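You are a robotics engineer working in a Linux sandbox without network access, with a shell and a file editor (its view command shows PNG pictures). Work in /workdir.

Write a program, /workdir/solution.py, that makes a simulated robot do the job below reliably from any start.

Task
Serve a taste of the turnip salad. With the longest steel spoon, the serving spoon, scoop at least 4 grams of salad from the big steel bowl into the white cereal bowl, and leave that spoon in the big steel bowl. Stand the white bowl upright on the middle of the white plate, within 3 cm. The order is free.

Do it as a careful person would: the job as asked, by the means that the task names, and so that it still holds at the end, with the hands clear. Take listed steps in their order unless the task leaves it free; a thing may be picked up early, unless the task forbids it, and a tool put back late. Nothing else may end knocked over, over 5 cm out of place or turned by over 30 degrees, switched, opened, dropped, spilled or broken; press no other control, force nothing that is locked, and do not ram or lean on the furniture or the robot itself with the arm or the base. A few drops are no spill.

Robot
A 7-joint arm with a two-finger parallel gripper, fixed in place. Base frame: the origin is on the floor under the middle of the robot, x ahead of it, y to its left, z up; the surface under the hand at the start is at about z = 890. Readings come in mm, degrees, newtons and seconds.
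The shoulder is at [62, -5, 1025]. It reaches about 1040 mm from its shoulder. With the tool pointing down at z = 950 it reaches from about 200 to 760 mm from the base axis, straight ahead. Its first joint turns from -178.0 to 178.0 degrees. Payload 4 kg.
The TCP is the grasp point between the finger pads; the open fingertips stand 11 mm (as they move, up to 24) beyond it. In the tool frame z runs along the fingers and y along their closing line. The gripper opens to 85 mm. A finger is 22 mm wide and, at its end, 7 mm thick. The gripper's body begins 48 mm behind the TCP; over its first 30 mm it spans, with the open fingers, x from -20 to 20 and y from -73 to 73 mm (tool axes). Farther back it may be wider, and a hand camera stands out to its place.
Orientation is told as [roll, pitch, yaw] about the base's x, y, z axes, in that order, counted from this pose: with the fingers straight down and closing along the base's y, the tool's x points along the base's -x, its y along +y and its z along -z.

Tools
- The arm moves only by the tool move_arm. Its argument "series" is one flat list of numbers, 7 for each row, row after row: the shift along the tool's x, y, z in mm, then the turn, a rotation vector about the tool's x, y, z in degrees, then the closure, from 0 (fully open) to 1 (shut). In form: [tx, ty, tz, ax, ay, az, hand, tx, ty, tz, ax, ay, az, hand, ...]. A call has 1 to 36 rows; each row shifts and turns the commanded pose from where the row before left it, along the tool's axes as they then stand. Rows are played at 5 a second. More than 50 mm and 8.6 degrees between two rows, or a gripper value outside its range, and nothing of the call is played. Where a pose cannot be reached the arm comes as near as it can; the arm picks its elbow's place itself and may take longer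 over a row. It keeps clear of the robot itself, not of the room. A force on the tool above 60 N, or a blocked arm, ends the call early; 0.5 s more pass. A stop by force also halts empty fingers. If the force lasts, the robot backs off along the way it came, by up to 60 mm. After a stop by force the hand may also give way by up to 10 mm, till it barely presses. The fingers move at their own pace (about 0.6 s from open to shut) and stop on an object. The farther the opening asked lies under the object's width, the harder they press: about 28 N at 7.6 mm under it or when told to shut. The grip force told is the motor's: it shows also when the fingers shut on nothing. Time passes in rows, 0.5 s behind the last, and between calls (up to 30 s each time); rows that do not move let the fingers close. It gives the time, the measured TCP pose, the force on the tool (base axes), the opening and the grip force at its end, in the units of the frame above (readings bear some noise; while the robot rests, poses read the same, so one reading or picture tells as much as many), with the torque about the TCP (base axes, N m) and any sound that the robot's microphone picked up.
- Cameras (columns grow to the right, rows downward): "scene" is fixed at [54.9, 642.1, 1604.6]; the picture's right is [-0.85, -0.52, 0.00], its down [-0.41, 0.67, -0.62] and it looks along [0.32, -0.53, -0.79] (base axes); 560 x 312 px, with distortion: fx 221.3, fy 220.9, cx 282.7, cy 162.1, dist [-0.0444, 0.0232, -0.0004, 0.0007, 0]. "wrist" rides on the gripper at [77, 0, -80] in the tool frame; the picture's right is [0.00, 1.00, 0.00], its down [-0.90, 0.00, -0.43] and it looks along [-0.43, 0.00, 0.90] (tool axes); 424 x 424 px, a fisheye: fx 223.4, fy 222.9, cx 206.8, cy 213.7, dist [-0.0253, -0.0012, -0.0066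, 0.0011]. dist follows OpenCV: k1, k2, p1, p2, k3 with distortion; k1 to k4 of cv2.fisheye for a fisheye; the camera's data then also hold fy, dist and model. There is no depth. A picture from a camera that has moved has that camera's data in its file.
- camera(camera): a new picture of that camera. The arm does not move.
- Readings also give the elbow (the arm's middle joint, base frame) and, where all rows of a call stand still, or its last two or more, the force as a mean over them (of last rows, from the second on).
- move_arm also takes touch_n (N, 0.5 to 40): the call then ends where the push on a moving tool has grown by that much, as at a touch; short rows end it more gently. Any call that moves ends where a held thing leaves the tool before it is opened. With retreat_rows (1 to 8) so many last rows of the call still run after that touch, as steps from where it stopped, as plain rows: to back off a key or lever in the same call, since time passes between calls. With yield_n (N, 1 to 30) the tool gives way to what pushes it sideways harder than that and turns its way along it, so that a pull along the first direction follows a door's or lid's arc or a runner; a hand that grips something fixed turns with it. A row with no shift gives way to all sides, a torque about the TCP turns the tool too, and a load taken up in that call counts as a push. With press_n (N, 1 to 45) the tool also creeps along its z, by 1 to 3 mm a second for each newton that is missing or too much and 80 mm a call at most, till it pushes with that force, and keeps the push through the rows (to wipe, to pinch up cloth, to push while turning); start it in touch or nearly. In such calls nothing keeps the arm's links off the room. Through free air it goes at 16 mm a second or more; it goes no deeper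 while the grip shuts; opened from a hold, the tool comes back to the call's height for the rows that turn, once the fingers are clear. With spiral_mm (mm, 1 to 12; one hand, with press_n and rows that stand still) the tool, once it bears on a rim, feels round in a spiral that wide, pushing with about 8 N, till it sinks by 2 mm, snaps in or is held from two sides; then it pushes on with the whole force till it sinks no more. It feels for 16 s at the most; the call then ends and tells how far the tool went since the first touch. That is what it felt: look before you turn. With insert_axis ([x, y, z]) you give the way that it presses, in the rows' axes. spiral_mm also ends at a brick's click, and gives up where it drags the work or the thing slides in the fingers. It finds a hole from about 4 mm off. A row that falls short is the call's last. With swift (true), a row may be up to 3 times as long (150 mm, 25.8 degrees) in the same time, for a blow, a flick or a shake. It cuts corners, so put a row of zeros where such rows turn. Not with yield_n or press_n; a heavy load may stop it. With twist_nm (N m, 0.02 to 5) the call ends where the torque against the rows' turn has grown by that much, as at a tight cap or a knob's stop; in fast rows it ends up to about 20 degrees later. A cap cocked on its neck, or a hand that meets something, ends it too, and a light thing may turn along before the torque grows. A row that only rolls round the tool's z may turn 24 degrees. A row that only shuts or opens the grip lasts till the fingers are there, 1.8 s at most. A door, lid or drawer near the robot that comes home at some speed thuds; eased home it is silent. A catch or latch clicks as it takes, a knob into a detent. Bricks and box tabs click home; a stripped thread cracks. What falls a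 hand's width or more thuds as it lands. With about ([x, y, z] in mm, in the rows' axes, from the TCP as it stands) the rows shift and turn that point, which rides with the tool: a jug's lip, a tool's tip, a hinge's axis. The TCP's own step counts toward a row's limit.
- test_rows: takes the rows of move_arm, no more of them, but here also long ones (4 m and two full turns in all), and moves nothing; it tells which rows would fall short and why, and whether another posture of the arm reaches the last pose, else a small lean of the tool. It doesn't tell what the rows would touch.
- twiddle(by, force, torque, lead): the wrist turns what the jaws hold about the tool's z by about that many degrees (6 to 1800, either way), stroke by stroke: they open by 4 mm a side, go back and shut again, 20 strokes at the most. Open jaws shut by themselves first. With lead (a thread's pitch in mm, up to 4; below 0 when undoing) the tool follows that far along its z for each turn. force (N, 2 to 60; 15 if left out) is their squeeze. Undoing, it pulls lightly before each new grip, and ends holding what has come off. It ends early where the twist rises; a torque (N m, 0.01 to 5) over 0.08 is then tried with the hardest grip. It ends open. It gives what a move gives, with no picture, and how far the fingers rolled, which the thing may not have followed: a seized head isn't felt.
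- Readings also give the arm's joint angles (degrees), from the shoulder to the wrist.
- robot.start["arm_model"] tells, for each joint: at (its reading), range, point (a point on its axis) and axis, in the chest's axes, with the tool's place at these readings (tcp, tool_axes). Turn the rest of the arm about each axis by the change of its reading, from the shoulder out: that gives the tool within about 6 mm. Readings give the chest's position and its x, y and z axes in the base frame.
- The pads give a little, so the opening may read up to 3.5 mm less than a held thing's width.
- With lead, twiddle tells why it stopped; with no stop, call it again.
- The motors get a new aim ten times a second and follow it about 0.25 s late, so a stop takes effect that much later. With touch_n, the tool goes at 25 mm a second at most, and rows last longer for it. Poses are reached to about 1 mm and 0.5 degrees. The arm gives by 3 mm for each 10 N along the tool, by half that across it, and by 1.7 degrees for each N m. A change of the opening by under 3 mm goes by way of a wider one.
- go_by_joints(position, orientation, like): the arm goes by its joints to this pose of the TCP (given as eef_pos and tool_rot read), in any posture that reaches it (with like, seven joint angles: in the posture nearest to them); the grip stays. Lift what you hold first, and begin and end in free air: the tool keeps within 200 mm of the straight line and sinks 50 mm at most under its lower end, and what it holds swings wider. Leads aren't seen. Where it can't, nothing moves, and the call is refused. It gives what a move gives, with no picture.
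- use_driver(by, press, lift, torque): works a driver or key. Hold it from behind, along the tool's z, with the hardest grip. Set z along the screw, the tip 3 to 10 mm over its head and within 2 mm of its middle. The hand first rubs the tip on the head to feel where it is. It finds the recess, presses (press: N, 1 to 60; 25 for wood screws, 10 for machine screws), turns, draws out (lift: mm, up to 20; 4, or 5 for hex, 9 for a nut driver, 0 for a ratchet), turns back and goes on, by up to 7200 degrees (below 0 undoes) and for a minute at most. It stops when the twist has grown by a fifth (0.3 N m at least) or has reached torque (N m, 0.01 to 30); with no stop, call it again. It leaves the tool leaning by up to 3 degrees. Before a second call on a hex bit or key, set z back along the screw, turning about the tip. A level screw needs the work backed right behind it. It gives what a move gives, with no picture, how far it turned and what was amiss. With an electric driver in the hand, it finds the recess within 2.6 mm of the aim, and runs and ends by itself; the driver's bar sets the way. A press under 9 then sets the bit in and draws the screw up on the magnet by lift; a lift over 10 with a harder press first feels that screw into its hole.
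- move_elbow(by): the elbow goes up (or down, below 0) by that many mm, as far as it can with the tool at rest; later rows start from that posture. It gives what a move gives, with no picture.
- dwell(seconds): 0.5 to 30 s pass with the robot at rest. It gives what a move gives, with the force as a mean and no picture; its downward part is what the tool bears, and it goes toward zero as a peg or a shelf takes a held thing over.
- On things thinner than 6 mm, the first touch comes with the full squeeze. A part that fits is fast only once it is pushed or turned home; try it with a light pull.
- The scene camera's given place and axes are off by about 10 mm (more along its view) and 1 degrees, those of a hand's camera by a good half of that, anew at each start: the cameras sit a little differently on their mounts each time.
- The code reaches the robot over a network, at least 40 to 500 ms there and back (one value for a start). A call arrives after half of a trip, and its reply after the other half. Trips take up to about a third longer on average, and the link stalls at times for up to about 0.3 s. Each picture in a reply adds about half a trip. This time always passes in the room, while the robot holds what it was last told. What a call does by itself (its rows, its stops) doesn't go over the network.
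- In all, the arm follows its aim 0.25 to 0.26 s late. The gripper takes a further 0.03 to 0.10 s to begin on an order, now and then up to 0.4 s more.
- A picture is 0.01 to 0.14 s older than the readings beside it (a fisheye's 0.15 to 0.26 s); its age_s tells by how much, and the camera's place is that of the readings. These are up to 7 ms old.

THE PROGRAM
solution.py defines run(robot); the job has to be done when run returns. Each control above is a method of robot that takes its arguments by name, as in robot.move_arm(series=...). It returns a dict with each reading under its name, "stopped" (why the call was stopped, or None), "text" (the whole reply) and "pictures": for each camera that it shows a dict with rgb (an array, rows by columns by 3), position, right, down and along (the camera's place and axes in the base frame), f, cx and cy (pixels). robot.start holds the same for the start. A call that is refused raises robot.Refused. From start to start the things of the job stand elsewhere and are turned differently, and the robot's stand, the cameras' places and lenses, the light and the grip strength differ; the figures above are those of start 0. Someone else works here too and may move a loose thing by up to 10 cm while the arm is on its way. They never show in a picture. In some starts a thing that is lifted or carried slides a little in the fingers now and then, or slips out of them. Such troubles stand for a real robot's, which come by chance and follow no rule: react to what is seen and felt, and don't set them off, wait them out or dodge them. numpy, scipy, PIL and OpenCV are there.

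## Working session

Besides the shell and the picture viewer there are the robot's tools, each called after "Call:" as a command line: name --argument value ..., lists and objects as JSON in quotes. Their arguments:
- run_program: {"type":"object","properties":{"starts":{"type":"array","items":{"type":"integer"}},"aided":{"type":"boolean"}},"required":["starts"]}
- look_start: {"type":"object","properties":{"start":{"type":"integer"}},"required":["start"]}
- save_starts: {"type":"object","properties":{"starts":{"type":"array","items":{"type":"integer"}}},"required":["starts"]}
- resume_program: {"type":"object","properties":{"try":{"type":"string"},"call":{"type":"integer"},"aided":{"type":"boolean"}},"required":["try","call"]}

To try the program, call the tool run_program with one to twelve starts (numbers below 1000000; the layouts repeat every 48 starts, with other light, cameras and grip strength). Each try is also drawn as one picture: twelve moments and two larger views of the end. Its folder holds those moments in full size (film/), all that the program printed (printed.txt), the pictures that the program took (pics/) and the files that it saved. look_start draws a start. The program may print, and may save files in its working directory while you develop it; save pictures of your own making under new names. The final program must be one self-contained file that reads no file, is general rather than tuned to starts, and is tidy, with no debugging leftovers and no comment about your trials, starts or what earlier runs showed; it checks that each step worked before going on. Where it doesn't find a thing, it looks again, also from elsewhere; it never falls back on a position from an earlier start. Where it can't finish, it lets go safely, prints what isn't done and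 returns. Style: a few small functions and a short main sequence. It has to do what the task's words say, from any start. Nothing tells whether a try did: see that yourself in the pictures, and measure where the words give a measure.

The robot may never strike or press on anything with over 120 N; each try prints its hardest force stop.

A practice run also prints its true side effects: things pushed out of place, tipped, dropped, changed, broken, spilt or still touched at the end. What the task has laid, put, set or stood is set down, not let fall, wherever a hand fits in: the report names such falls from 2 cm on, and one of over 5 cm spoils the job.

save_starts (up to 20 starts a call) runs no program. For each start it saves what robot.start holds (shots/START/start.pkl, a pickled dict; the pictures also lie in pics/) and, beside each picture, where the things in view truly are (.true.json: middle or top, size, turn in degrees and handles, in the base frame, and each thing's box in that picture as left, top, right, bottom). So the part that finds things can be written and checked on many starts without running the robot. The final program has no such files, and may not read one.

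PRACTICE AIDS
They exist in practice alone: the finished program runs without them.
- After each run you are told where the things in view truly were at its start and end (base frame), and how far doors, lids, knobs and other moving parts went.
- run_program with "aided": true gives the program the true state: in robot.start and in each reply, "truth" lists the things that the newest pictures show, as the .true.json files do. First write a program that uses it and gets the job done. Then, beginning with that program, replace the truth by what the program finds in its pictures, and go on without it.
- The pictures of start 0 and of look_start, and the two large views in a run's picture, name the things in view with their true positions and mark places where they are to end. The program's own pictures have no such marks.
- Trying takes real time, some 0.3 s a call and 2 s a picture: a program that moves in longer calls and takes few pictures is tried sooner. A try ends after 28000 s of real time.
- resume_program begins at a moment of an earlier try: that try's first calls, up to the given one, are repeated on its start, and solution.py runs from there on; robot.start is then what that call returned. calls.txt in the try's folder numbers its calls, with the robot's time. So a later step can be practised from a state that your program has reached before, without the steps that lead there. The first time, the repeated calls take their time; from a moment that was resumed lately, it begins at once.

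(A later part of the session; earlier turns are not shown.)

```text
truly, at the end (base frame, mm): serving spoon middle [698.0, 524.0, 901.0], turned -79.0 degrees; steel salad bowl middle [368.0, 28.0, 953.0], turned 90.0 degrees; cereal bowl middle [276.0, 280.0, 924.0], turned 46.0 degrees; side plate middle [279.0, 623.0, 900.0], turned -92.0 degrees; small glass prep bowl middle [453.0, 420.0, 913.0], turned 90.0 degrees; small glass prep bowl middle [464.0, 523.0, 913.0], turned 130.0 degrees; measuring tablespoon middle [532.0, 213.0, 900.0], turned 38.0 degrees; small glass prep bowl middle [549.0, 311.0, 913.0], turned 170.0 degrees
 [697.5, 516.7, 919.7] err [-0.3 -0.2 -0.2] 0.1 F [0.11, -0.05, -0.27] op 34.4 0.1 q [18, 74, -28, 24, -22, 68, 90]  
 t 40.0 [683.6, 472.5, 974.8] err [-1.2 -0.9 -0.5] 0.1 F [0.5, -0.6, 0.2] op 34.4 0.0 q [12, 65, -30, 36, -23, 67, 91]  
 t 43.4 [442.1, 284.5, 1148.3] err [-0.6 -2.9 -1.7] 0.3 F [0.4, -1.2, 0.4] op 34.4 0.2 q [34, 4, -3, 89, 0, 62, 1]  
over t 46.0 [194.9, 339.8, 1042.4] err [ 1.9 -2.3 -0.7] 0.3 F [-0.8, 0.8, -0.6] op 40.6 0.2 q [66, 16, -21, 93, 21, 83, -38]  
in t 49.0 [205.2, 330.9, 995.4] err [-0.8 -1.5 -0.4] 0.4 F [-0.05, -0.13, -0.15] op 40.6 0.1 q [65, 17, -20, 100, 22, 75, -40]  
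in t 50.4 [219.8, 322.2, 947.5] err [ 0.7 -0.5 -1. ] 0.4 F [0.1, -0.6, 0.0] op 40.6 0.0 q [64, 20, -19, 106, 25, 66, -41]  
grip t 52.0 [219.7, 322.2, 947.3] err [ 0.6 -0.5 -1.2] 0.6 F [-0.36, 0.4, 0.14] op 12.0 39.7 q [64, 20, -19, 107, 25, 66, -41]  
      REL cereal [ 0. 61. 45.] z 924.0 tilt 0 op 12.0 39.7 Fz 0.14
wave t 53.8 [218.8, 322.9, 962.2] err [-0.3  0.2 -1.3] 0.3 F [-0.05, 0.21, -3.08] op 12.0 39.7 q [64, 19, -19, 105, 24, 69, -40]  
      REL cereal [ 1. 61. 44.] z 940.0 tilt 0 op 12.0 39.7 Fz -3.08
wave t 55.6 [219.6, 322.3, 982.5] err [ 0.5 -0.4 -1. ] 0.3 F [-0.1, 0.17, -3.07] op 12.0 40.4 q [63, 17, -19, 103, 23, 72, -38]  
      REL cereal [ 0. 62. 45.] z 960.0 tilt 0 op 12.0 40.4 Fz -3.07
wave t 58.2 [178.8, 352.6, 982.2] err [-0.2  0.1 -1.3] 0.3 F [-0.1, 0.14, -3.54] op 12.0 39.5 q [69, 20, -21, 98, 23, 75, -45]  
      REL cereal [ 0. 62. 44.] z 960.0 tilt 0 op 12.0 39.5 Fz -3.54
wave t 60.8 [217.9, 323.8, 982.8] err [-1.2  1.1 -0.7] 0.2 F [-0.17, -0.03, -3.44] op 12.0 40.2 q [63, 18, -20, 102, 23, 72, -39]  
      REL cereal [-0. 61. 45.] z 960.0 tilt 0 op 12.0 40.2 Fz -3.44
wave t 63.4 [178.5, 353.2, 982.0] err [-0.5  0.7 -1.5] 0.2 F [-0.13, 0.23, -3.31] op 12.0 39.6 q [70, 20, -19, 98, 23, 75, -44]  
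      REL cereal [ 0. 61. 45.] z 959.0 tilt 0 op 12.0 39.6 Fz -3.31
wave t 66.0 [217.9, 322.6, 982.5] err [-1.2 -0.1 -1. ] 0.2 F [0.32, 0.03, -3.56] op 12.0 39.4 q [65, 17, -18, 103, 23, 72, -38]  
      REL cereal [ 0. 61. 45.] z 960.0 tilt 0 op 12.0 39.4 Fz -3.56
set t 68.3 [218.5, 322.9, 947.1] err [-0.6  0.2 -1.4] 0.2 F [0.0, -0.1, -2.4] op 12.0 40.4 q [65, 20, -17, 106, 25, 66, -41]  
grip t 69.7 [218.5, 322.9, 947.2] err [-0.6  0.2 -1.3] 0.2 F [0.08, -0.04, -0.6] op 40.4 0.1 q [65, 20, -17, 106, 25, 66, -41]  
 t 70.7 [202.5, 334.3, 1003.5] err [-0.9 -0.  -1.8] 0.2 F [0.4, 0.2, -0.4] op 40.4 0.0 q [66, 17, -19, 99, 22, 76, -39]

start 11: the program crashed; ended at 38 s after 17 calls; force stops 0; side effects: none; picture: runs/009_start11/film.png
truly, at the start (base frame, mm): serving spoon middle [723.0, 519.0, 901.0], turned -79.0 degrees; steel salad bowl middle [418.0, 28.0, 953.0], turned 90.0 degrees; cereal bowl middle [320.0, 270.0, 924.0], turned 53.0 degrees; side plate middle [309.0, 553.0, 900.0], turned 2.0 degrees
truly, at the end (base frame, mm): serving spoon middle [669.0, 495.0, 901.0], turned -87.0 degrees; steel salad bowl middle [418.0, 28.0, 953.0], turned 90.0 degrees; cereal bowl middle [320.0, 270.0, 924.0], turned 53.0 degrees; side plate middle [309.0, 553.0, 900.0], turned 2.0 degrees; small glass prep bowl middle [514.0, 523.0, 913.0], turned 130.0 degrees; small glass prep bowl middle [503.0, 420.0, 913.0], turned 90.0 degrees; small glass prep bowl middle [599.0, 311.0, 913.0], turned 170.0 degrees; sponge middle [860.0, 340.0, 906.0]; measuring teaspoon middle [709.0, 198.0, 897.0], turned 15.0 degrees; measuring tablespoon middle [582.0, 213.0, 900.0], turned 38.0 degrees; black spatula middle [678.0, 107.0, 896.0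], turned 6.0 degrees
 -9, 71, 61]  
      REL servin [-7.  1. 15.] z 902.0 tilt 17 op 11.0 28.5 Fz -0.35
lift t 24.2 [666.2, 488.9, 943.5] err [0.2 0.7 0.3] 0.3 F [0.3, 0.0, 0.3] op 0.0 23.0 q [25, 65, -19, 26, -9, 75, 60]  
      REL servin [-18.   5.  39.] z 901.0 tilt 1 op 0.0 23.0 Fz 0.3
wave t 25.1 [666.0, 489.1, 943.0] err [ 31.   26.2 -50.2] 0.3 F [0.3, -0.2, -0.1] op 0.0 23.3 q [25, 65, -19, 26, -9, 75, 60] stopped in row 1: the held thing left the tool; th 
      REL servin [-18.   4.  38.] z 901.0 tilt 3 op 0.0 23.3 Fz -0.1
wave t 27.3 [619.9, 450.9, 1012.7] err [ 0.4 -0.3 -0.3] 0.1 F [-0.13, -0.16, 0.4] op 0.0 23.4 q [21, 51, -20, 43, -10, 71, 60]  
      REL servin [-19.  50. 118.] z 901.0 tilt 3 op 0.0 23.4 Fz 0.4
wave t 29.3 [565.8, 407.1, 1013.2] err [0.5 0.2 0.2] 0.1 F [-0.18, -0.35, 0.0] op 0.0 23.6 q [15, 40, -23, 65, -12, 61, 63]  
      REL servin [ 19. 104. 140.] z 901.0 tilt 3 op 0.0 23.6 Fz 0.0
wave t 31.3 [510.7, 362.0, 1013.0] err [-0.4 -0.6  0. ] 0.1 F [-0.15, -0.31, 0.17] op 0.0 23.5 q [9, 31, -26, 82, -15, 55, 67]  
      REL servin [ 58. 159. 163.] z 901.0 tilt 3 op 0.0 23.5 Fz 0.17
wave t 33.8 [619.3, 451.0, 1012.6] err [-0.2 -0.2 -0.4] 0.1 F [0.05, 0.21, 0.29] op 0.0 23.9 q [21, 51, -21, 44, -9, 71, 60]  
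      REL servin [-19.  50. 118.] z 901.0 tilt 3 op 0.0 23.9 Fz 0.29
wave t 36.0 [665.6, 489.7, 942.7] err [-0.4  0.6 -0.3] 0.1 F [0.04, 0.14, -0.22] op 0.0 23.5 q [25, 65, -20, 26, -8, 75, 60]  
      REL servin [-18.   4.  38.] z 901.0 tilt 3 op 0.0 23.5 Fz -0.22
wave t 37.6 [691.7, 506.8, 916.0] err [-5.3 -7.6 23. ] 1.0 F [-2.7, -6.4, 14.7] op 0.0 23.7 q [29, 78, -18, 1, -8, 85, 59]  {'out of reach': 'row 3 (row 3: joint 4 at its end (1 is at the shoulder); short by 12.0 mm and 0.0 degrees)'}
Traceback (most recent call last):
  File "solution.py", line 125, in run
    a.shift(d,mm=25,tag='wave',rest=3); rel('serving spoon')
    ~~~~~~~^^^^^^^^^^^^^^^^^^^^^^^^^^^
  File "solution.py", line 62, in shift
    def shift(s,d,**kw): return s.go([(s.p+d,s.R)],**kw)
                                ~~~~^^^^^^^^^^^^^^^^^^^^
  File "solution.py", line 49, in go
    if any(k.startswith('out of reach') for k in r): raise RuntimeError('reach')
                                                     ^^^^^^^^^^^^^^^^^^^^^^^^^^^
RuntimeError: reach

start 13: the program ran to its end; ended at 76 s after 32 calls; force stops 0; side effects: none; picture: runs/009_start13/film.png
truly, at the start (base frame, mm): serving spoon middle [668.0, 580.0, 901.0], turned -80.0 degrees; steel salad bowl middle [368.0, 78.0, 953.0], turned 90.0 degrees; cereal bowl middle [271.0, 344.0, 924.0], turned -178.0 degrees; side plate middle [261.0, 677.0, 900.0], turned -83.0 degrees
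truly, at the end (base frame, mm): serving spoon middle [668.0, 581.0, 901.0], turned -80.0 degrees; steel salad bowl middle [368.0, 78.0, 953.0], turned 90.0 degrees; cereal bowl middle [272.0, 343.0, 924.0], turned -180.0 degrees; side plate middle [261.0, 677.0, 900.0], turned -83.0 degrees; small glass prep bowl middle [453.0, 470.0, 913.0], turned 90.0 degrees; small glass prep bowl middle [464.0, 573.0, 913.0], turned 130.0 degrees; measuring tablespoon middle [532.0, 263.0, 900.0], turned 38.0 degrees; small glass prep bowl middle [549.0, 361.0, 913.0], turned 170.0 degrees
rip t 38.8 [670.5, 561.9, 916.3] err [-0.1  0.1 -0.6] 0.2 F [0.21, -0.23, -0.14] op 34.0 0.1 q [21, 77, -30, 23, -25, 66, 85]  
 t 40.4 [660.1, 515.6, 969.5] err [-0.4 -0.1 -0.3] 0.2 F [0.4, -0.1, 0.6] op 34.0 0.1 q [14, 67, -32, 36, -26, 65, 86]  
 t 44.0 [423.5, 309.5, 1148.8] err [-0.6 -0.6 -1.2] 0.3 F [-1.0, 0.7, 0.5] op 34.0 0.1 q [36, 4, -4, 88, 0, 62, 1]  
over t 46.8 [182.3, 396.6, 1041.7] err [-0.9  0.  -1.4] 0.1 F [0.0, 0.8, 0.6] op 40.0 0.1 q [72, 22, -19, 84, 23, 86, -36]  
in t 49.9 [196.7, 388.6, 994.9] err [-0.5  0.4 -0.9] 0.1 F [0.2, 0.05, -0.08] op 40.0 0.0 q [70, 23, -19, 92, 24, 77, -37]  
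in t 51.5 [210.6, 379.7, 948.2] err [-0.6 -0.1 -0.3] 0.2 F [0.4, 0.3, -0.5] op 40.0 0.2 q [69, 25, -18, 98, 26, 69, -39]  
grip t 54.0 [210.5, 380.4, 948.4] err [-0.7  0.6 -0.1] 0.4 F [-0.07, 0.17, -0.01] op 10.9 30.0 q [69, 25, -18, 98, 26, 69, -38]  
      REL cereal [-0. 61. 45.] z 925.0 tilt 1 op 10.9 30.0 Fz -0.01
wave t 56.0 [210.4, 380.8, 963.5] err [-0.8  1.  -0. ] 0.2 F [-0.13, 0.23, -3.09] op 10.9 30.0 q [69, 24, -18, 96, 26, 71, -37]  
      REL cereal [-1. 61. 46.] z 940.0 tilt 1 op 10.9 30.0 Fz -3.09
wave t 58.0 [210.3, 380.1, 983.5] err [-0.9  0.3 -0. ] 0.2 F [-0.08, -0.35, -3.18] op 10.9 30.1 q [68, 23, -18, 94, 25, 74, -36]  
      REL cereal [-1. 61. 46.] z 960.0 tilt 1 op 10.9 30.1 Fz -3.18
wave t 61.6 [167.9, 406.1, 982.1] err [-0.4  0.6 -1.4] 0.2 F [-0.16, -0.19, -3.16] op 10.9 30.1 q [74, 26, -19, 90, 24, 77, -41]  
      REL cereal [-1. 61. 45.] z 959.0 tilt 1 op 10.9 30.1 Fz -3.16
wave t 64.3 [210.2, 379.8, 982.5] err [-1. -0. -1.] 0.2 F [0.21, -0.41, -3.14] op 10.9 30.0 q [69, 23, -18, 94, 25, 74, -36]  
      REL cereal [-1. 61. 45.] z 960.0 tilt 0 op 10.9 30.0 Fz -3.14
wave t 67.1 [167.3, 405.9, 982.4] err [-1.   0.4 -1.1] 0.2 F [-0.25, 0.01, -3.05] op 10.9 29.6 q [74, 26, -19, 90, 25, 78, -42]  
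      REL cereal [-1. 61. 46.] z 959.0 tilt 0 op 10.9 29.6 Fz -3.05
wave t 69.9 [210.5, 380.4, 982.2] err [-0.7  0.6 -1.3] 0.2 F [-0.19, -0.15, -3.38] op 10.9 29.9 q [68, 23, -18, 94, 25, 74, -36]  
      REL cereal [-1. 61. 46.] z 959.0 tilt 0 op 10.9 29.9 Fz -3.38
set t 72.5 [210.4, 380.8, 947.4] err [-0.8  1.  -1.1] 0.2 F [0.9, 1.0, -4.0] op 10.9 29.6 q [69, 26, -18, 98, 26, 69, -39]  
grip t 74.2 [210.4, 380.9, 947.5] err [-0.8  1.1 -1. ] 0.2 F [0.02, 0.0, -0.44] op 40.6 0.1 q [69, 26, -18, 98, 26, 69, -39]  
 t 75.4 [193.0, 390.1, 1004.7] err [-1.4  0.2 -0.6] 0.0 F [1.2, -1.1, -0.5] op 40.6 0.0 q [71, 23, -19, 90, 24, 79, -37]

start 17: the program ran to its end; ended at 71 s after 32 calls; force stops 0; side effects: none; picture: runs/009_start17/film.png
truly, at the start (base frame, mm): serving spoon middle [670.0, 480.0, 901.0], turned 98.0 degrees; steel salad bowl middle [312.0, 20.0, 953.0], turned 98.0 degrees; cereal bowl middle [287.0, 292.0, 924.0], turned -89.0 degrees; side plate middle [268.0, 545.0, 900.0], turned 8.0 degrees; measuring tablespoon middle [532.0, 263.0, 900.0], turned 38.0 degrees; small glass prep bowl middle [549.0, 361.0, 913.0], turned 170.0 degrees; black spatula middle [628.0, 158.0, 896.0], turned 6.0 degrees; measuring teaspoon middle [659.0, 248.0, 897.0], turned 15.0 degrees; small glass prep bowl middle [453.0, 470.0, 913.0], turned 90.0 degrees
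truly, at the end (base frame, mm): serving spoon middle [670.0, 480.0, 901.0], turned 98.0 degrees; steel salad bowl middle [312.0, 20.0, 953.0], turned 98.0 degrees; cereal bowl middle [289.0, 292.0, 924.0], turned -88.0 degrees; side plate middle [268.0, 545.0, 900.0], turned 8.0 degrees; small glass prep bowl middle [453.0, 470.0, 913.0], turned 90.0 degrees; measuring tablespoon middle [532.0, 263.0, 900.0], turned 38.0 degrees; small glass prep bowl middle [549.0, 361.0, 913.0], turned 170.0 degrees; small glass prep bowl middle [464.0, 573.0, 913.0], turned 130.0 degrees
 [673.6, 456.9, 918.5] err [ 0.  -0.1 -0.1] 0.3 F [0.06, 0.42, -0.28] op 34.4 0.1 q [20, 67, -19, 29, -17, 75, 75]  
 t 38.8 [659.8, 422.9, 981.3] err [-1.   0.7 -0.1] 0.3 F [-0.4, 0.0, 0.0] op 34.4 0.0 q [16, 59, -20, 34, -17, 78, 75]  
 t 42.6 [452.5, 273.3, 1150.2] err [-0.3 -0.5  0.2] 0.4 F [-0.3, 0.6, 0.7] op 34.4 0.1 q [32, 4, -2, 88, 0, 62, 1]  
over t 45.4 [205.0, 353.5, 1042.2] err [-0.5 -0.3 -0.9] 0.3 F [-0.3, 0.0, -0.4] op 40.2 0.0 q [67, 18, -20, 90, 22, 84, -37]  
in t 49.2 [218.1, 344.2, 995.4] err [-0.3  0.3 -0.4] 0.2 F [-0.07, 0.0, -0.13] op 40.2 0.0 q [65, 19, -19, 97, 23, 76, -38]  
in t 50.6 [232.7, 333.9, 946.6] err [ 1.3 -0.2 -1.9] 0.2 F [-0.4, -0.5, 0.0] op 40.2 0.0 q [64, 22, -18, 104, 26, 67, -40]  
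grip t 52.2 [232.0, 334.2, 947.1] err [ 0.6  0.1 -1.4] 0.2 F [-0.52, 0.63, 0.18] op 10.2 28.6 q [64, 22, -18, 104, 25, 67, -40]  
      REL cereal [ 0. 61. 45.] z 924.0 tilt 0 op 10.2 28.6 Fz 0.18
wave t 54.1 [231.8, 334.5, 963.1] err [ 0.4  0.4 -0.4] 0.1 F [-0.17, -0.04, -3.25] op 10.2 29.0 q [63, 20, -18, 102, 25, 69, -39]  
      REL cereal [ 0. 61. 45.] z 940.0 tilt 0 op 10.2 29.0 Fz -3.25
wave t 55.9 [230.8, 334.4, 982.9] err [-0.6  0.3 -0.6] 0.1 F [0.02, 0.29, -3.27] op 10.2 28.9 q [63, 19, -18, 100, 24, 72, -38]  
      REL cereal [ 0. 61. 45.] z 960.0 tilt 0 op 10.2 28.9 Fz -3.27
wave t 58.3 [191.2, 364.7, 983.0] err [-0.4  0.4 -0.5] 0.1 F [-0.12, 0.1, -3.49] op 10.2 28.8 q [69, 22, -20, 96, 24, 76, -43]  
      REL cereal [-0. 61. 45.] z 960.0 tilt 0 op 10.2 28.8 Fz -3.49
wave t 60.9 [231.4, 334.3, 983.0] err [-0.   0.2 -0.5] 0.1 F [0.24, -0.26, -3.45] op 10.2 28.8 q [63, 19, -18, 100, 24, 72, -37]  
      REL cereal [ 1. 61. 45.] z 960.0 tilt 0 op 10.2 28.8 Fz -3.45
wave t 63.5 [190.6, 364.2, 982.6] err [-1.  -0.1 -0.9] 0.1 F [-0.23, 0.05, -3.19] op 10.2 28.8 q [69, 22, -20, 96, 24, 76, -44]  
      REL cereal [-0. 62. 45.] z 960.0 tilt 0 op 10.2 28.8 Fz -3.19
wave t 66.2 [231.4, 334.6, 983.0] err [-0.   0.5 -0.5] 0.1 F [0.21, -0.05, -3.28] op 10.2 29.3 q [63, 19, -18, 100, 24, 72, -38]  
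      REL cereal [ 1. 62. 46.] z 960.0 tilt 0 op 10.2 29.3 Fz -3.28
set t 68.6 [230.6, 334.3, 947.5] err [-0.8  0.2 -1. ] 0.1 F [-0.3, -0.6, -2.6] op 10.2 29.0 q [65, 22, -16, 104, 25, 67, -40]  
grip t 70.2 [230.6, 334.3, 947.7] err [-0.8  0.2 -0.8] 0.1 F [0.03, -0.13, -0.65] op 39.3 0.0 q [65, 22, -16, 104, 25, 67, -40]  
 t 71.2 [214.2, 345.9, 1004.2] err [-1.6 -0.  -1.1] 0.3 F [0.4, 0.4, 0.0] op 39.3 0.2 q [66, 18, -18, 96, 22, 77, -38]

start 18: the program ran to its end; ended at 74 s after 34 calls; force stops 0; side effects: none; picture: runs/009_start18/film.png
truly, at the start (base frame, mm): serving spoon middle [688.0, 506.0, 901.0], turned 1.0 degrees; steel salad bowl middle [368.0, 28.0, 953.0], turned 90.0 degrees; cereal bowl middle [312.0, 249.0, 924.0], turned 80.0 degrees; side plate middle [270.0, 484.0, 900.0], turned 6.0 degrees; measuring tablespoon middle [532.0, 213.0, 900.0], turned 38.0 degrees; black spatula middle [628.0, 108.0, 896.0], turned 6.0 degrees; small glass prep bowl middle [549.0, 311.0, 913.0], turned 170.0 degrees; measuring teaspoon middle [659.0, 198.0, 897.0], turned 15.0 degrees
truly, at the end (base frame, mm): serving spoon middle [632.0, 474.0, 901.0], turned 0.0 degrees; steel salad bowl middle [368.0, 28.0, 953.0], turned 90.0 degrees; cereal bowl middle [313.0, 248.0, 924.0], turned 80.0 degrees; side plate middle [270.0, 484.0, 900.0], turned 6.0 degrees; small glass prep bowl middle [453.0, 420.0, 913.0], turned 90.0 degrees; measuring tablespoon middle [532.0, 213.0, 900.0], turned 38.0 degrees; small glass prep bowl middle [549.0, 311.0, 913.0], turned 170.0 degrees; small glass prep bowl middle [464.0, 523.0, 913.0], turned 130.0 degrees; measuring teaspoon middle [659.0, 198.0, 897.0], turned 15.0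 degrees; black spatula middle [628.0, 108.0, 896.0], turned 6.0 degrees
ip t 42.6 [609.0, 474.8, 918.7] err [-0.2  1.  -0.1] 0.1 F [0.13, -0.17, -0.21] op 34.3 0.1 q [60, 49, 17, 66, 20, 45, -63]  
 t 43.8 [570.1, 461.5, 980.8] err [-1.1  0.9 -0.8] 0.1 F [0.6, 0.6, -0.5] op 34.3 0.0 q [63, 41, 18, 70, 20, 49, -62]  
 t 46.5 [413.1, 322.1, 1150.1] err [-3.1  3.2  0.1] 0.2 F [0.1, -0.9, -0.3] op 34.3 0.1 q [42, 4, 0, 88, 0, 62, 0]  
over t 48.8 [238.1, 323.8, 1042.0] err [-1.   3.  -1.1] 0.4 F [0.1, 0.8, -0.1] op 40.4 0.0 q [68, 15, -9, 93, 19, 82, -35]  
in t 51.8 [249.2, 310.5, 995.0] err [-1.5  1.2 -0.8] 0.4 F [0.11, 0.19, -0.21] op 40.4 0.1 q [66, 16, -8, 100, 20, 74, -36]  
in t 53.3 [260.8, 298.4, 947.8] err [-1.5  0.5 -0.7] 0.4 F [0.6, -0.2, -0.2] op 40.4 0.2 q [64, 19, -8, 107, 21, 65, -38]  
grip t 55.0 [260.5, 298.6, 947.9] err [-1.8  0.7 -0.6] 0.4 F [-0.09, 0.64, -0.15] op 11.5 32.7 q [64, 19, -8, 107, 21, 65, -37]  
      REL cereal [ 1. 61. 46.] z 924.0 tilt 0 op 11.5 32.7 Fz -0.15
wave t 56.8 [260.9, 298.3, 962.1] err [-1.4  0.4 -1.4] 0.3 F [0.13, 0.05, -3.22] op 11.5 32.9 q [64, 18, -8, 105, 21, 67, -36]  
      REL cereal [ 1. 61. 45.] z 939.0 tilt 0 op 11.5 32.9 Fz -3.22
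wave t 58.7 [262.0, 298.4, 981.6] err [-0.3  0.5 -1.9] 0.3 F [-0.19, 0.05, -3.13] op 11.5 33.0 q [64, 16, -8, 103, 20, 70, -35]  
      REL cereal [ 1. 61. 46.] z 958.0 tilt 0 op 11.5 33.0 Fz -3.13
wave t 61.2 [226.4, 334.6, 982.5] err [-0.3  1.6 -1. ] 0.2 F [-0.15, 0.25, -3.22] op 11.5 32.5 q [69, 20, -10, 98, 20, 74, -41]  
      REL cereal [ 1. 62. 46.] z 959.0 tilt 0 op 11.5 32.5 Fz -3.22
wave t 63.8 [262.0, 298.6, 983.3] err [-0.3  0.7 -0.2] 0.3 F [-0.23, -0.12, -3.46] op 11.5 32.3 q [64, 16, -8, 103, 20, 71, -35]  
      REL cereal [ 1. 61. 45.] z 960.0 tilt 0 op 11.5 32.3 Fz -3.46
wave t 66.3 [224.8, 334.8, 982.8] err [-1.9  1.8 -0.7] 0.3 F [0.07, 0.22, -3.26] op 11.5 32.6 q [69, 20, -10, 98, 20, 74, -41]  
      REL cereal [ 1. 61. 46.] z 959.0 tilt 0 op 11.5 32.6 Fz -3.26
wave t 69.0 [260.3, 297.3, 982.0] err [-2.  -0.6 -1.5] 0.3 F [0.0, -0.09, -3.48] op 11.5 32.7 q [64, 16, -9, 103, 20, 71, -35]  
      REL cereal [-0. 61. 46.] z 958.0 tilt 0 op 11.5 32.7 Fz -3.48
set t 71.4 [260.6, 298.6, 947.7] err [-1.7  0.7 -0.8] 0.2 F [-0.4, -0.1, -3.2] op 11.5 32.5 q [64, 19, -8, 107, 22, 65, -38]  
grip t 72.9 [261.7, 298.1, 947.6] err [-0.6  0.2 -0.9] 0.1 F [-0.01, 0.18, -0.52] op 40.2 0.0 q [64, 19, -8, 106, 22, 65, -38]  
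 t 73.9 [247.5, 311.3, 1007.1] err [-0.9 -0.3  1.8] 0.2 F [0.7, 1.1, -0.9] op 40.2 0.0 q [65, 16, -10, 99, 20, 76, -36]

start 25: the program ran to its end; ended at 72 s after 32 calls; force stops 0; side effects: none; picture: runs/009_start25/film.png
truly, at the start (base frame, mm): serving spoon middle [796.0, 512.0, 901.0], turned -171.0 degrees; steel salad bowl middle [368.0, 28.0, 953.0], turned 90.0 degrees; cereal bowl middle [288.0, 276.0, 924.0], turned 97.0 degrees; side plate middle [290.0, 540.0, 900.0], turned 90.0 degrees; small glass prep bowl middle [453.0, 420.0, 913.0], turned 90.0 degrees
truly, at the end (base frame, mm): serving spoon middle [797.0, 512.0, 901.0], turned -171.0 degrees; steel salad bowl middle [368.0, 28.0, 953.0], turned 90.0 degrees; cereal bowl middle [288.0, 274.0, 924.0], turned 95.0 degrees; side plate middle [290.0, 540.0, 900.0], turned 90.0 degrees; small glass prep bowl middle [453.0, 420.0, 913.0], turned 90.0 degrees; small glass prep bowl middle [464.0, 523.0, 913.0], turned 130.0 degrees; measuring tablespoon middle [532.0, 213.0, 900.0], turned 38.0 degrees; small glass prep bowl middle [549.0, 311.0, 913.0], turned 170.0 degrees
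 38.2 [789.9, 511.1, 917.5] err [-0.5  0.  -0.1] 0.1 F [0.06, -0.04, 0.17] op 34.5 0.0 q [47, 68, 20, 31, 10, 45, -42]  
 t 39.7 [745.8, 494.8, 975.7] err [-0.3 -0.3 -0.2] 0.2 F [-0.1, -0.2, 1.2] op 34.5 0.1 q [52, 57, 21, 46, 11, 41, -43]  
 t 43.5 [448.7, 276.6, 1147.1] err [-0.8 -1.7 -2.9] 0.3 F [0.6, 0.4, 0.4] op 34.5 0.1 q [36, 4, 1, 89, -1, 62, 2]  
over t 46.3 [209.1, 339.2, 1040.9] err [ 0.8 -0.9 -2.2] 0.4 F [-0.5, 0.6, -0.1] op 40.1 0.1 q [70, 16, -14, 93, 20, 83, -37]  
in t 49.5 [220.4, 328.8, 994.1] err [-0.6 -1.1 -1.7] 0.3 F [-0.2, -0.05, -0.21] op 40.1 0.1 q [68, 17, -13, 100, 21, 74, -38]  
in t 51.0 [233.9, 318.1, 946.2] err [ 0.2 -1.6 -2.3] 0.3 F [0.3, 0.0, -0.2] op 40.1 0.0 q [66, 20, -12, 106, 23, 65, -39]  
grip t 52.8 [233.6, 318.4, 946.2] err [-0.1 -1.3 -2.3] 0.2 F [-0.6, 0.72, -0.08] op 11.6 25.6 q [66, 20, -12, 106, 23, 65, -39]  
      REL cereal [-0. 60. 44.] z 924.0 tilt 1 op 11.6 25.6 Fz -0.08
wave t 54.8 [233.1, 318.7, 961.6] err [-0.6 -1.  -1.9] 0.3 F [-0.22, 0.11, -3.19] op 11.6 26.2 q [66, 18, -13, 105, 22, 68, -38]  
      REL cereal [-0. 61. 45.] z 939.0 tilt 1 op 11.6 26.2 Fz -3.19
wave t 56.7 [232.9, 319.6, 981.3] err [-0.8 -0.1 -2.2] 0.3 F [-0.11, 0.0, -3.01] op 11.6 25.8 q [66, 17, -13, 102, 22, 71, -36]  
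      REL cereal [-0. 61. 44.] z 959.0 tilt 1 op 11.6 25.8 Fz -3.01
wave t 59.3 [193.7, 351.3, 981.8] err [-1.   0.3 -1.7] 0.4 F [0.0, -0.21, -3.21] op 11.6 25.5 q [72, 20, -14, 98, 22, 75, -43]  
      REL cereal [ 0. 61. 44.] z 960.0 tilt 1 op 11.6 25.5 Fz -3.21
wave t 61.9 [233.5, 319.6, 982.7] err [-0.2 -0.1 -0.8] 0.2 F [0.0, 0.0, -3.07] op 11.6 25.6 q [66, 17, -13, 102, 22, 71, -37]  
      REL cereal [-1. 61. 44.] z 961.0 tilt 1 op 11.6 25.6 Fz -3.07
wave t 64.4 [194.1, 350.8, 981.8] err [-0.6 -0.2 -1.7] 0.2 F [-0.12, -0.06, -3.38] op 11.6 25.4 q [71, 20, -15, 98, 22, 74, -43]  
      REL cereal [-1. 61. 44.] z 960.0 tilt 1 op 11.6 25.4 Fz -3.38
wave t 67.0 [232.8, 319.8, 981.9] err [-0.9  0.1 -1.6] 0.2 F [0.15, -0.19, -3.08] op 11.6 25.2 q [66, 17, -13, 102, 22, 71, -37]  
      REL cereal [ 0. 61. 44.] z 960.0 tilt 1 op 11.6 25.2 Fz -3.08
set t 69.5 [231.9, 319.4, 946.2] err [-1.8 -0.3 -2.3] 0.2 F [0.7, 0.4, -2.3] op 11.6 25.9 q [66, 20, -13, 106, 24, 66, -40]  
grip t 71.1 [231.9, 319.3, 946.3] err [-1.8 -0.4 -2.2] 0.2 F [0.08, 0.11, -0.45] op 39.9 0.0 q [66, 20, -13, 106, 24, 66, -40]  
 t 72.3 [217.0, 330.9, 1003.7] err [-1.4 -1.1 -1.6] 0.2 F [0.0, -0.1, 0.5] op 39.9 0.1 q [68, 17, -14, 99, 21, 76, -38]

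start 29: the program ran to its end; ended at 72 s after 32 calls; force stops 0; side effects: none; picture: runs/009_start29/film.png
truly, at the start (base frame, mm): serving spoon middle [729.0, 498.0, 901.0], turned -27.0 degrees; steel salad bowl middle [397.0, -19.0, 953.0], turned -83.0 degrees; cereal bowl middle [370.0, 270.0, 924.0], turned 90.0 degrees; side plate middle [303.0, 475.0, 900.0], turned 88.0 degrees
truly, at the end (base frame, mm): serving spoon middle [725.0, 494.0, 901.0], turned -43.0 degrees; steel salad bowl middle [397.0, -19.0, 953.0], turned -83.0 degrees; cereal bowl middle [373.0, 267.0, 924.0], turned 90.0 degrees; side plate middle [303.0, 475.0, 900.0], turned 88.0 degrees; small glass prep bowl middle [503.0, 420.0, 913.0], turned 90.0 degrees; small glass prep bowl middle [514.0, 523.0, 913.0], turned 130.0 degrees; small glass prep bowl middle [599.0, 311.0, 913.0], turned 170.0 degrees; measuring tablespoon middle [582.0, 213.0, 900.0], turned 38.0 degrees; measuring teaspoon middle [709.0, 198.0, 897.0], turned 15.0 degrees; black spatula middle [678.0, 108.0, 896.0], turned 6.0 degrees
 by 
grip t 37.8 [705.8, 504.7, 930.5] err [ 0.  -0.1 -0.1] 0.0 F [0.03, -0.01, 0.39] op 33.7 0.1 q [54, 66, 23, 28, 10, 64, -83]  
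 t 39.3 [666.8, 494.6, 993.1] err [ 1.  -0.6  0.9] 0.1 F [-0.8, -0.1, 0.6] op 33.7 0.0 q [58, 57, 24, 38, 11, 65, -83]  
 t 42.6 [432.2, 298.8, 1149.9] err [ 0.6 -2.4 -0.1] 0.4 F [0.2, -0.1, -0.1] op 33.7 0.2 q [37, 4, -1, 88, 0, 62, 2]  
over t 44.7 [302.5, 344.3, 1043.5] err [ 0.6 -2.   0.4] 0.4 F [-0.1, -0.5, -0.4] op 40.0 0.0 q [61, 21, -9, 84, 20, 84, -31]  
in t 47.8 [313.7, 331.8, 995.2] err [ 1.  -2.4 -0.6] 0.4 F [-0.11, 0.11, 0.05] op 40.0 0.1 q [60, 22, -8, 91, 21, 76, -32]  
in t 49.3 [324.5, 320.1, 948.5] err [ 1.  -1.9 -0. ] 0.4 F [-0.4, 0.1, 0.2] op 40.0 0.1 q [58, 25, -7, 97, 22, 67, -33]  
grip t 51.8 [324.3, 320.1, 948.7] err [ 0.8 -1.9  0.2] 0.6 F [-0.37, 0.03, -0.14] op 12.0 21.3 q [58, 25, -8, 97, 22, 67, -33]  
      REL cereal [-0. 62. 46.] z 925.0 tilt 0 op 12.0 21.3 Fz -0.14
wave t 53.8 [324.3, 320.2, 964.1] err [ 0.8 -1.8  0.6] 0.5 F [-0.03, -0.16, -3.06] op 12.0 21.7 q [58, 24, -8, 96, 22, 70, -33]  
      REL cereal [-0. 61. 46.] z 941.0 tilt 0 op 12.0 21.7 Fz -3.06
wave t 55.7 [324.5, 320.7, 983.5] err [ 1.  -1.3 -0. ] 0.5 F [0.15, 0.22, -3.31] op 12.0 22.5 q [58, 22, -8, 94, 22, 73, -31]  
      REL cereal [-1. 62. 45.] z 961.0 tilt 0 op 12.0 22.5 Fz -3.31
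wave t 59.0 [291.0, 357.7, 982.8] err [ 0.8 -1.6 -0.7] 0.5 F [0.08, 0.04, -3.39] op 12.0 22.1 q [63, 25, -9, 90, 21, 76, -37]  
      REL cereal [ 0. 61. 45.] z 960.0 tilt 0 op 12.0 22.1 Fz -3.39
wave t 61.5 [324.8, 320.7, 983.6] err [ 1.3 -1.3  0.1] 0.5 F [-0.04, 0.0, -3.14] op 12.0 22.4 q [58, 22, -8, 94, 22, 73, -31]  
      REL cereal [-0. 62. 45.] z 961.0 tilt 0 op 12.0 22.4 Fz -3.14
wave t 64.0 [291.3, 357.4, 983.4] err [ 1.1 -1.9 -0.1] 0.5 F [-0.18, -0.27, -3.22] op 12.0 21.7 q [63, 25, -9, 90, 21, 76, -37]  
      REL cereal [-0. 61. 46.] z 960.0 tilt 0 op 12.0 21.7 Fz -3.22
wave t 66.5 [324.5, 320.4, 982.9] err [ 1.  -1.6 -0.6] 0.5 F [-0.3, -0.03, -3.17] op 12.0 22.1 q [58, 22, -8, 94, 22, 73, -32]  
      REL cereal [-1. 61. 45.] z 960.0 tilt 0 op 12.0 22.1 Fz -3.17
set t 69.0 [324.5, 320.6, 947.8] err [ 1.  -1.4 -0.7] 0.4 F [-0.7, -0.8, -3.0] op 12.0 21.3 q [58, 25, -8, 97, 23, 67, -34]  
grip t 70.5 [324.4, 320.6, 948.0] err [ 0.9 -1.4 -0.5] 0.5 F [-0.04, -0.13, -0.45] op 40.4 0.1 q [58, 25, -8, 97, 23, 67, -34]  
 t 71.8 [311.7, 335.1, 1004.1] err [ 1.2 -1.5 -1.2] 0.5 F [-0.4, -0.3, 0.4] op 40.4 0.1 q [60, 22, -9, 90, 21, 77, -32]

start 37: the program ran to its end; ended at 75 s after 32 calls; force stops 0; side effects: none; picture: runs/009_start37/film.png
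truly, at the start (base frame, mm): serving spoon middle [781.0, 501.0, 901.0], turned -106.0 degrees; steel salad bowl middle [418.0, -22.0, 953.0], turned 90.0 degrees; cereal bowl middle [302.0, 244.0, 924.0], turned 175.0 degrees; side plate middle [340.0, 490.0, 900.0], turned 90.0 degrees; measuring tablespoon middle [582.0, 163.0, 900.0], turned 38.0 degrees; small glass prep bowl middle [503.0, 370.0, 913.0], turned 90.0 degrees; small glass prep bowl middle [599.0, 261.0, 913.0], turned 170.0 degrees; small glass prep bowl middle [514.0, 473.0, 913.0], turned 130.0 degrees; measuring teaspoon middle [709.0, 148.0, 897.0], turned 15.0 degrees; black spatula middle [678.0, 57.0, 896.0], turned 6.0 degrees
truly, at the end (base frame, mm): serving spoon middle [782.0, 501.0, 901.0], turned -106.0 degrees; steel salad bowl middle [418.0, -22.0, 953.0], turned 90.0 degrees; cereal bowl middle [306.0, 242.0, 924.0], turned 172.0 degrees; side plate middle [340.0, 490.0, 900.0], turned 90.0 degrees; small glass prep bowl middle [503.0, 370.0, 913.0], turned 90.0 degrees; small glass prep bowl middle [514.0, 473.0, 913.0], turned 130.0 degrees; small glass prep bowl middle [599.0, 261.0, 913.0], turned 170.0 degrees; measuring tablespoon middle [582.0, 163.0, 900.0], turned 38.0 degrees
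[-0.23, -0.09, 0.07] op 33.5 0.2 q [16, 73, -29, 28, -16, 51, 63]  
 t 42.2 [753.9, 453.2, 972.6] err [-0.4  0.5  0.2] 0.1 F [-0.6, -0.1, 0.0] op 33.5 0.0 q [10, 62, -31, 43, -17, 48, 64]  
 t 46.1 [462.2, 259.5, 1150.1] err [-0.2 -0.2  0.1] 0.2 F [-0.2, 0.1, 0.1] op 33.5 0.0 q [25, 5, -8, 88, 1, 62, 0]  
over t 48.9 [227.2, 316.1, 1042.5] err [-1.1  1.1 -0.6] 0.0 F [-0.7, -0.2, -0.4] op 39.6 0.1 q [58, 15, -24, 94, 22, 84, -40]  
in t 52.1 [239.9, 304.4, 995.7] err [-0.2  0.7 -0.1] 0.2 F [-0.02, 0.16, 0.02] op 39.6 0.1 q [56, 17, -23, 101, 23, 75, -41]  
in t 53.6 [251.4, 292.6, 948.5] err [-0.4  0.2 -0. ] 0.2 F [-1.1, 0.0, 0.0] op 39.6 0.0 q [55, 19, -22, 108, 26, 67, -43]  
grip t 55.2 [251.2, 292.9, 948.5] err [-0.6  0.5 -0. ] 0.3 F [-0.49, 0.54, -0.01] op 12.0 45.0 q [54, 19, -22, 108, 25, 66, -43]  
      REL cereal [-0. 62. 47.] z 924.0 tilt 0 op 12.0 45.0 Fz -0.01
wave t 57.2 [251.7, 292.9, 963.9] err [-0.1  0.5  0.4] 0.1 F [-0.13, -0.1, -2.98] op 12.0 45.3 q [55, 18, -22, 106, 25, 69, -42]  
      REL cereal [-0. 61. 46.] z 940.0 tilt 0 op 12.0 45.3 Fz -2.98
wave t 59.1 [250.8, 293.2, 983.6] err [-1.   0.8  0.1] 0.1 F [-0.2, -0.1, -2.88] op 12.0 44.6 q [54, 17, -22, 104, 24, 72, -40]  
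      REL cereal [-0. 62. 46.] z 960.0 tilt 0 op 12.0 44.6 Fz -2.88
wave t 61.7 [215.4, 327.7, 983.2] err [-0.4  0.6 -0.3] 0.1 F [0.17, 0.17, -3.17] op 12.0 44.7 q [60, 20, -24, 100, 24, 76, -46]  
      REL cereal [-0. 61. 47.] z 959.0 tilt 0 op 12.0 44.7 Fz -3.17
wave t 64.3 [251.7, 293.3, 983.4] err [-0.1  0.9 -0.1] 0.1 F [-0.01, -0.13, -3.26] op 11.6 44.7 q [54, 17, -22, 104, 24, 72, -40]  
      REL cereal [-0. 61. 49.] z 957.0 tilt 2 op 11.6 44.7 Fz -3.26
wave t 66.8 [214.2, 328.3, 983.5] err [-1.6  1.2 -0. ] 0.1 F [-0.33, -0.11, -3.28] op 11.6 45.2 q [60, 20, -24, 100, 24, 76, -47]  
      REL cereal [ 0. 62. 49.] z 957.0 tilt 2 op 11.6 45.2 Fz -3.28
wave t 69.4 [251.5, 292.5, 983.0] err [-0.3  0.1 -0.5] 0.1 F [0.16, 0.29, -3.48] op 11.6 44.7 q [54, 17, -22, 104, 24, 72, -40]  
      REL cereal [ 1. 61. 49.] z 957.0 tilt 2 op 11.6 44.7 Fz -3.48
set t 72.2 [251.3, 292.6, 950.8] err [-0.5  0.2  2.3] 0.2 F [0.4, 0.2, -2.9] op 11.6 44.6 q [55, 19, -22, 108, 26, 67, -43] stopped in row 9: the force on the tool changed by 
grip t 73.8 [251.4, 292.7, 950.9] err [0.1 0.1 0.1] 0.1 F [0.3, 0.06, -0.18] op 39.8 0.1 q [55, 19, -22, 108, 26, 67, -43]  
 t 74.9 [237.3, 306.4, 1008.3] err [0.1 0.2 0.8] 0.2 F [0.2, -0.2, -0.2] op 39.8 0.1 q [56, 16, -23, 100, 23, 77, -40]

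start 40: the program ran to its end; ended at 75 s after 32 calls; force stops 0; side effects: none; picture: runs/009_start40/film.png
truly, at the start (base frame, mm): serving spoon middle [554.0, -761.0, 901.0], turned -177.0 degrees; steel salad bowl middle [28.0, -368.0, 953.0], turned 0.0 degrees; cereal bowl middle [270.0, -320.0, 924.0], turned 0.0 degrees; side plate middle [595.0, -272.0, 900.0], turned -89.0 degrees; small glass prep bowl middle [420.0, -453.0, 913.0], turned 0.0 degrees; measuring tablespoon middle [213.0, -532.0, 900.0], turned -52.0 degrees; small glass prep bowl middle [311.0, -549.0, 913.0], turned 80.0 degrees
truly, at the end (base frame, mm): serving spoon middle [555.0, -759.0, 901.0], turned 164.0 degrees; steel salad bowl middle [28.0, -368.0, 953.0], turned 0.0 degrees; cereal bowl middle [268.0, -321.0, 924.0], turned 0.0 degrees; side plate middle [595.0, -272.0, 900.0], turned -89.0 degrees; small glass prep bowl middle [420.0, -453.0, 913.0], turned 0.0 degrees; small glass prep bowl middle [523.0, -464.0, 913.0], turned 40.0 degrees; small glass prep bowl middle [311.0, -549.0, 913.0], turned 80.0 degrees; measuring tablespoon middle [213.0, -532.0, 900.0], turned -52.0 degrees; measuring teaspoon middle [198.0, -659.0, 897.0], turned -75.0 degrees; black spatula middle [107.0, -628.0, 896.0], turned -84.0 degrees
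 changed by 
grip t 40.7 [549.4, -753.2, 929.3] err [0.1 0.  0.1] 0.0 F [0.06, -0.05, 0.1] op 33.9 0.1 q [-64, 73, 15, 19, -52, 58, 94]  
 t 42.2 [512.4, -723.5, 985.3] err [ 0.4  0.4 -1.2] 0.0 F [0.2, 0.3, 1.3] op 33.9 0.1 q [-65, 60, 12, 38, -52, 55, 102]  
 t 45.9 [318.5, -410.8, 1148.9] err [ 1.8  1.1 -1.1] 0.0 F [0.2, -0.5, 0.5] op 33.9 0.0 q [-14, 6, 51, 88, -8, 63, 7]  
over t 48.1 [354.7, -261.4, 1042.4] err [-0.7  2.2 -0.7] 0.2 F [0.2, 0.0, -0.2] op 39.8 0.0 q [5, 21, 48, 90, 3, 80, -16]  
in t 51.2 [342.8, -270.6, 995.6] err [ 1.   2.  -0.2] 0.2 F [0.06, -0.1, -0.11] op 39.8 0.1 q [2, 23, 47, 97, 2, 72, -14]  
in t 52.8 [329.1, -281.0, 948.1] err [ 0.9  0.6 -0.4] 0.2 F [-0.3, -0.1, 0.0] op 39.8 0.1 q [-1, 26, 46, 103, 0, 63, -13]  
grip t 54.5 [328.9, -280.8, 947.8] err [ 0.7  0.8 -0.7] 0.4 F [0.14, 0.8, 0.09] op 11.1 28.4 q [-1, 26, 46, 103, 0, 62, -13]  
      REL cereal [ 0. 61. 46.] z 924.0 tilt 0 op 11.1 28.4 Fz 0.09
wave t 56.5 [329.0, -281.1, 963.1] err [ 0.8  0.5 -0.4] 0.4 F [0.23, -0.04, -3.05] op 11.1 28.0 q [-1, 25, 46, 101, 1, 65, -13]  
      REL cereal [ 1. 61. 46.] z 939.0 tilt 0 op 11.1 28.0 Fz -3.05
wave t 58.4 [328.7, -279.8, 983.1] err [ 0.5  1.8 -0.4] 0.2 F [-0.17, 0.1, -2.91] op 11.1 28.1 q [0, 23, 46, 99, 2, 68, -13]  
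      REL cereal [ 2. 61. 45.] z 960.0 tilt 0 op 11.1 28.1 Fz -2.91
wave t 61.1 [370.5, -253.2, 983.1] err [ 0.6  0.8 -0.4] 0.2 F [-0.01, 0.17, -3.23] op 11.1 28.3 q [4, 26, 45, 95, 0, 72, -18]  
      REL cereal [ 1. 61. 46.] z 960.0 tilt 0 op 11.1 28.3 Fz -3.23
wave t 63.9 [329.3, -279.6, 983.3] err [ 1.1  2.  -0.2] 0.2 F [-0.28, -0.2, -3.47] op 11.1 27.8 q [0, 23, 46, 99, 2, 69, -14]  
      REL cereal [ 1. 61. 46.] z 960.0 tilt 0 op 11.1 27.8 Fz -3.47
wave t 66.6 [370.8, -253.5, 982.3] err [ 0.9  0.5 -1.2] 0.2 F [-0.04, 0.36, -3.43] op 11.1 28.3 q [4, 26, 45, 95, 0, 72, -17]  
      REL cereal [ 1. 61. 46.] z 959.0 tilt 0 op 11.1 28.3 Fz -3.43
wave t 69.5 [329.6, -280.8, 982.9] err [ 1.4  0.8 -0.6] 0.2 F [-0.13, -0.05, -3.25] op 11.1 27.9 q [0, 24, 47, 99, 2, 69, -13]  
      REL cereal [ 0. 61. 46.] z 959.0 tilt 0 op 11.1 27.9 Fz -3.25
set t 72.0 [328.5, -280.2, 947.7] err [ 0.3  1.4 -0.8] 0.2 F [-0.9, -0.1, -2.7] op 11.1 27.7 q [-1, 26, 45, 103, 0, 63, -13]  
grip t 73.7 [328.4, -280.2, 947.8] err [ 0.2  1.4 -0.7] 0.2 F [-0.1, 0.09, -0.48] op 39.4 0.0 q [-1, 26, 45, 103, 0, 63, -13]  
 t 74.8 [344.8, -269.8, 1004.1] err [ 0.3  1.  -1.2] 0.1 F [-0.5, -0.3, 0.0] op 39.4 0.1 q [2, 23, 46, 95, 2, 73, -15]
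```

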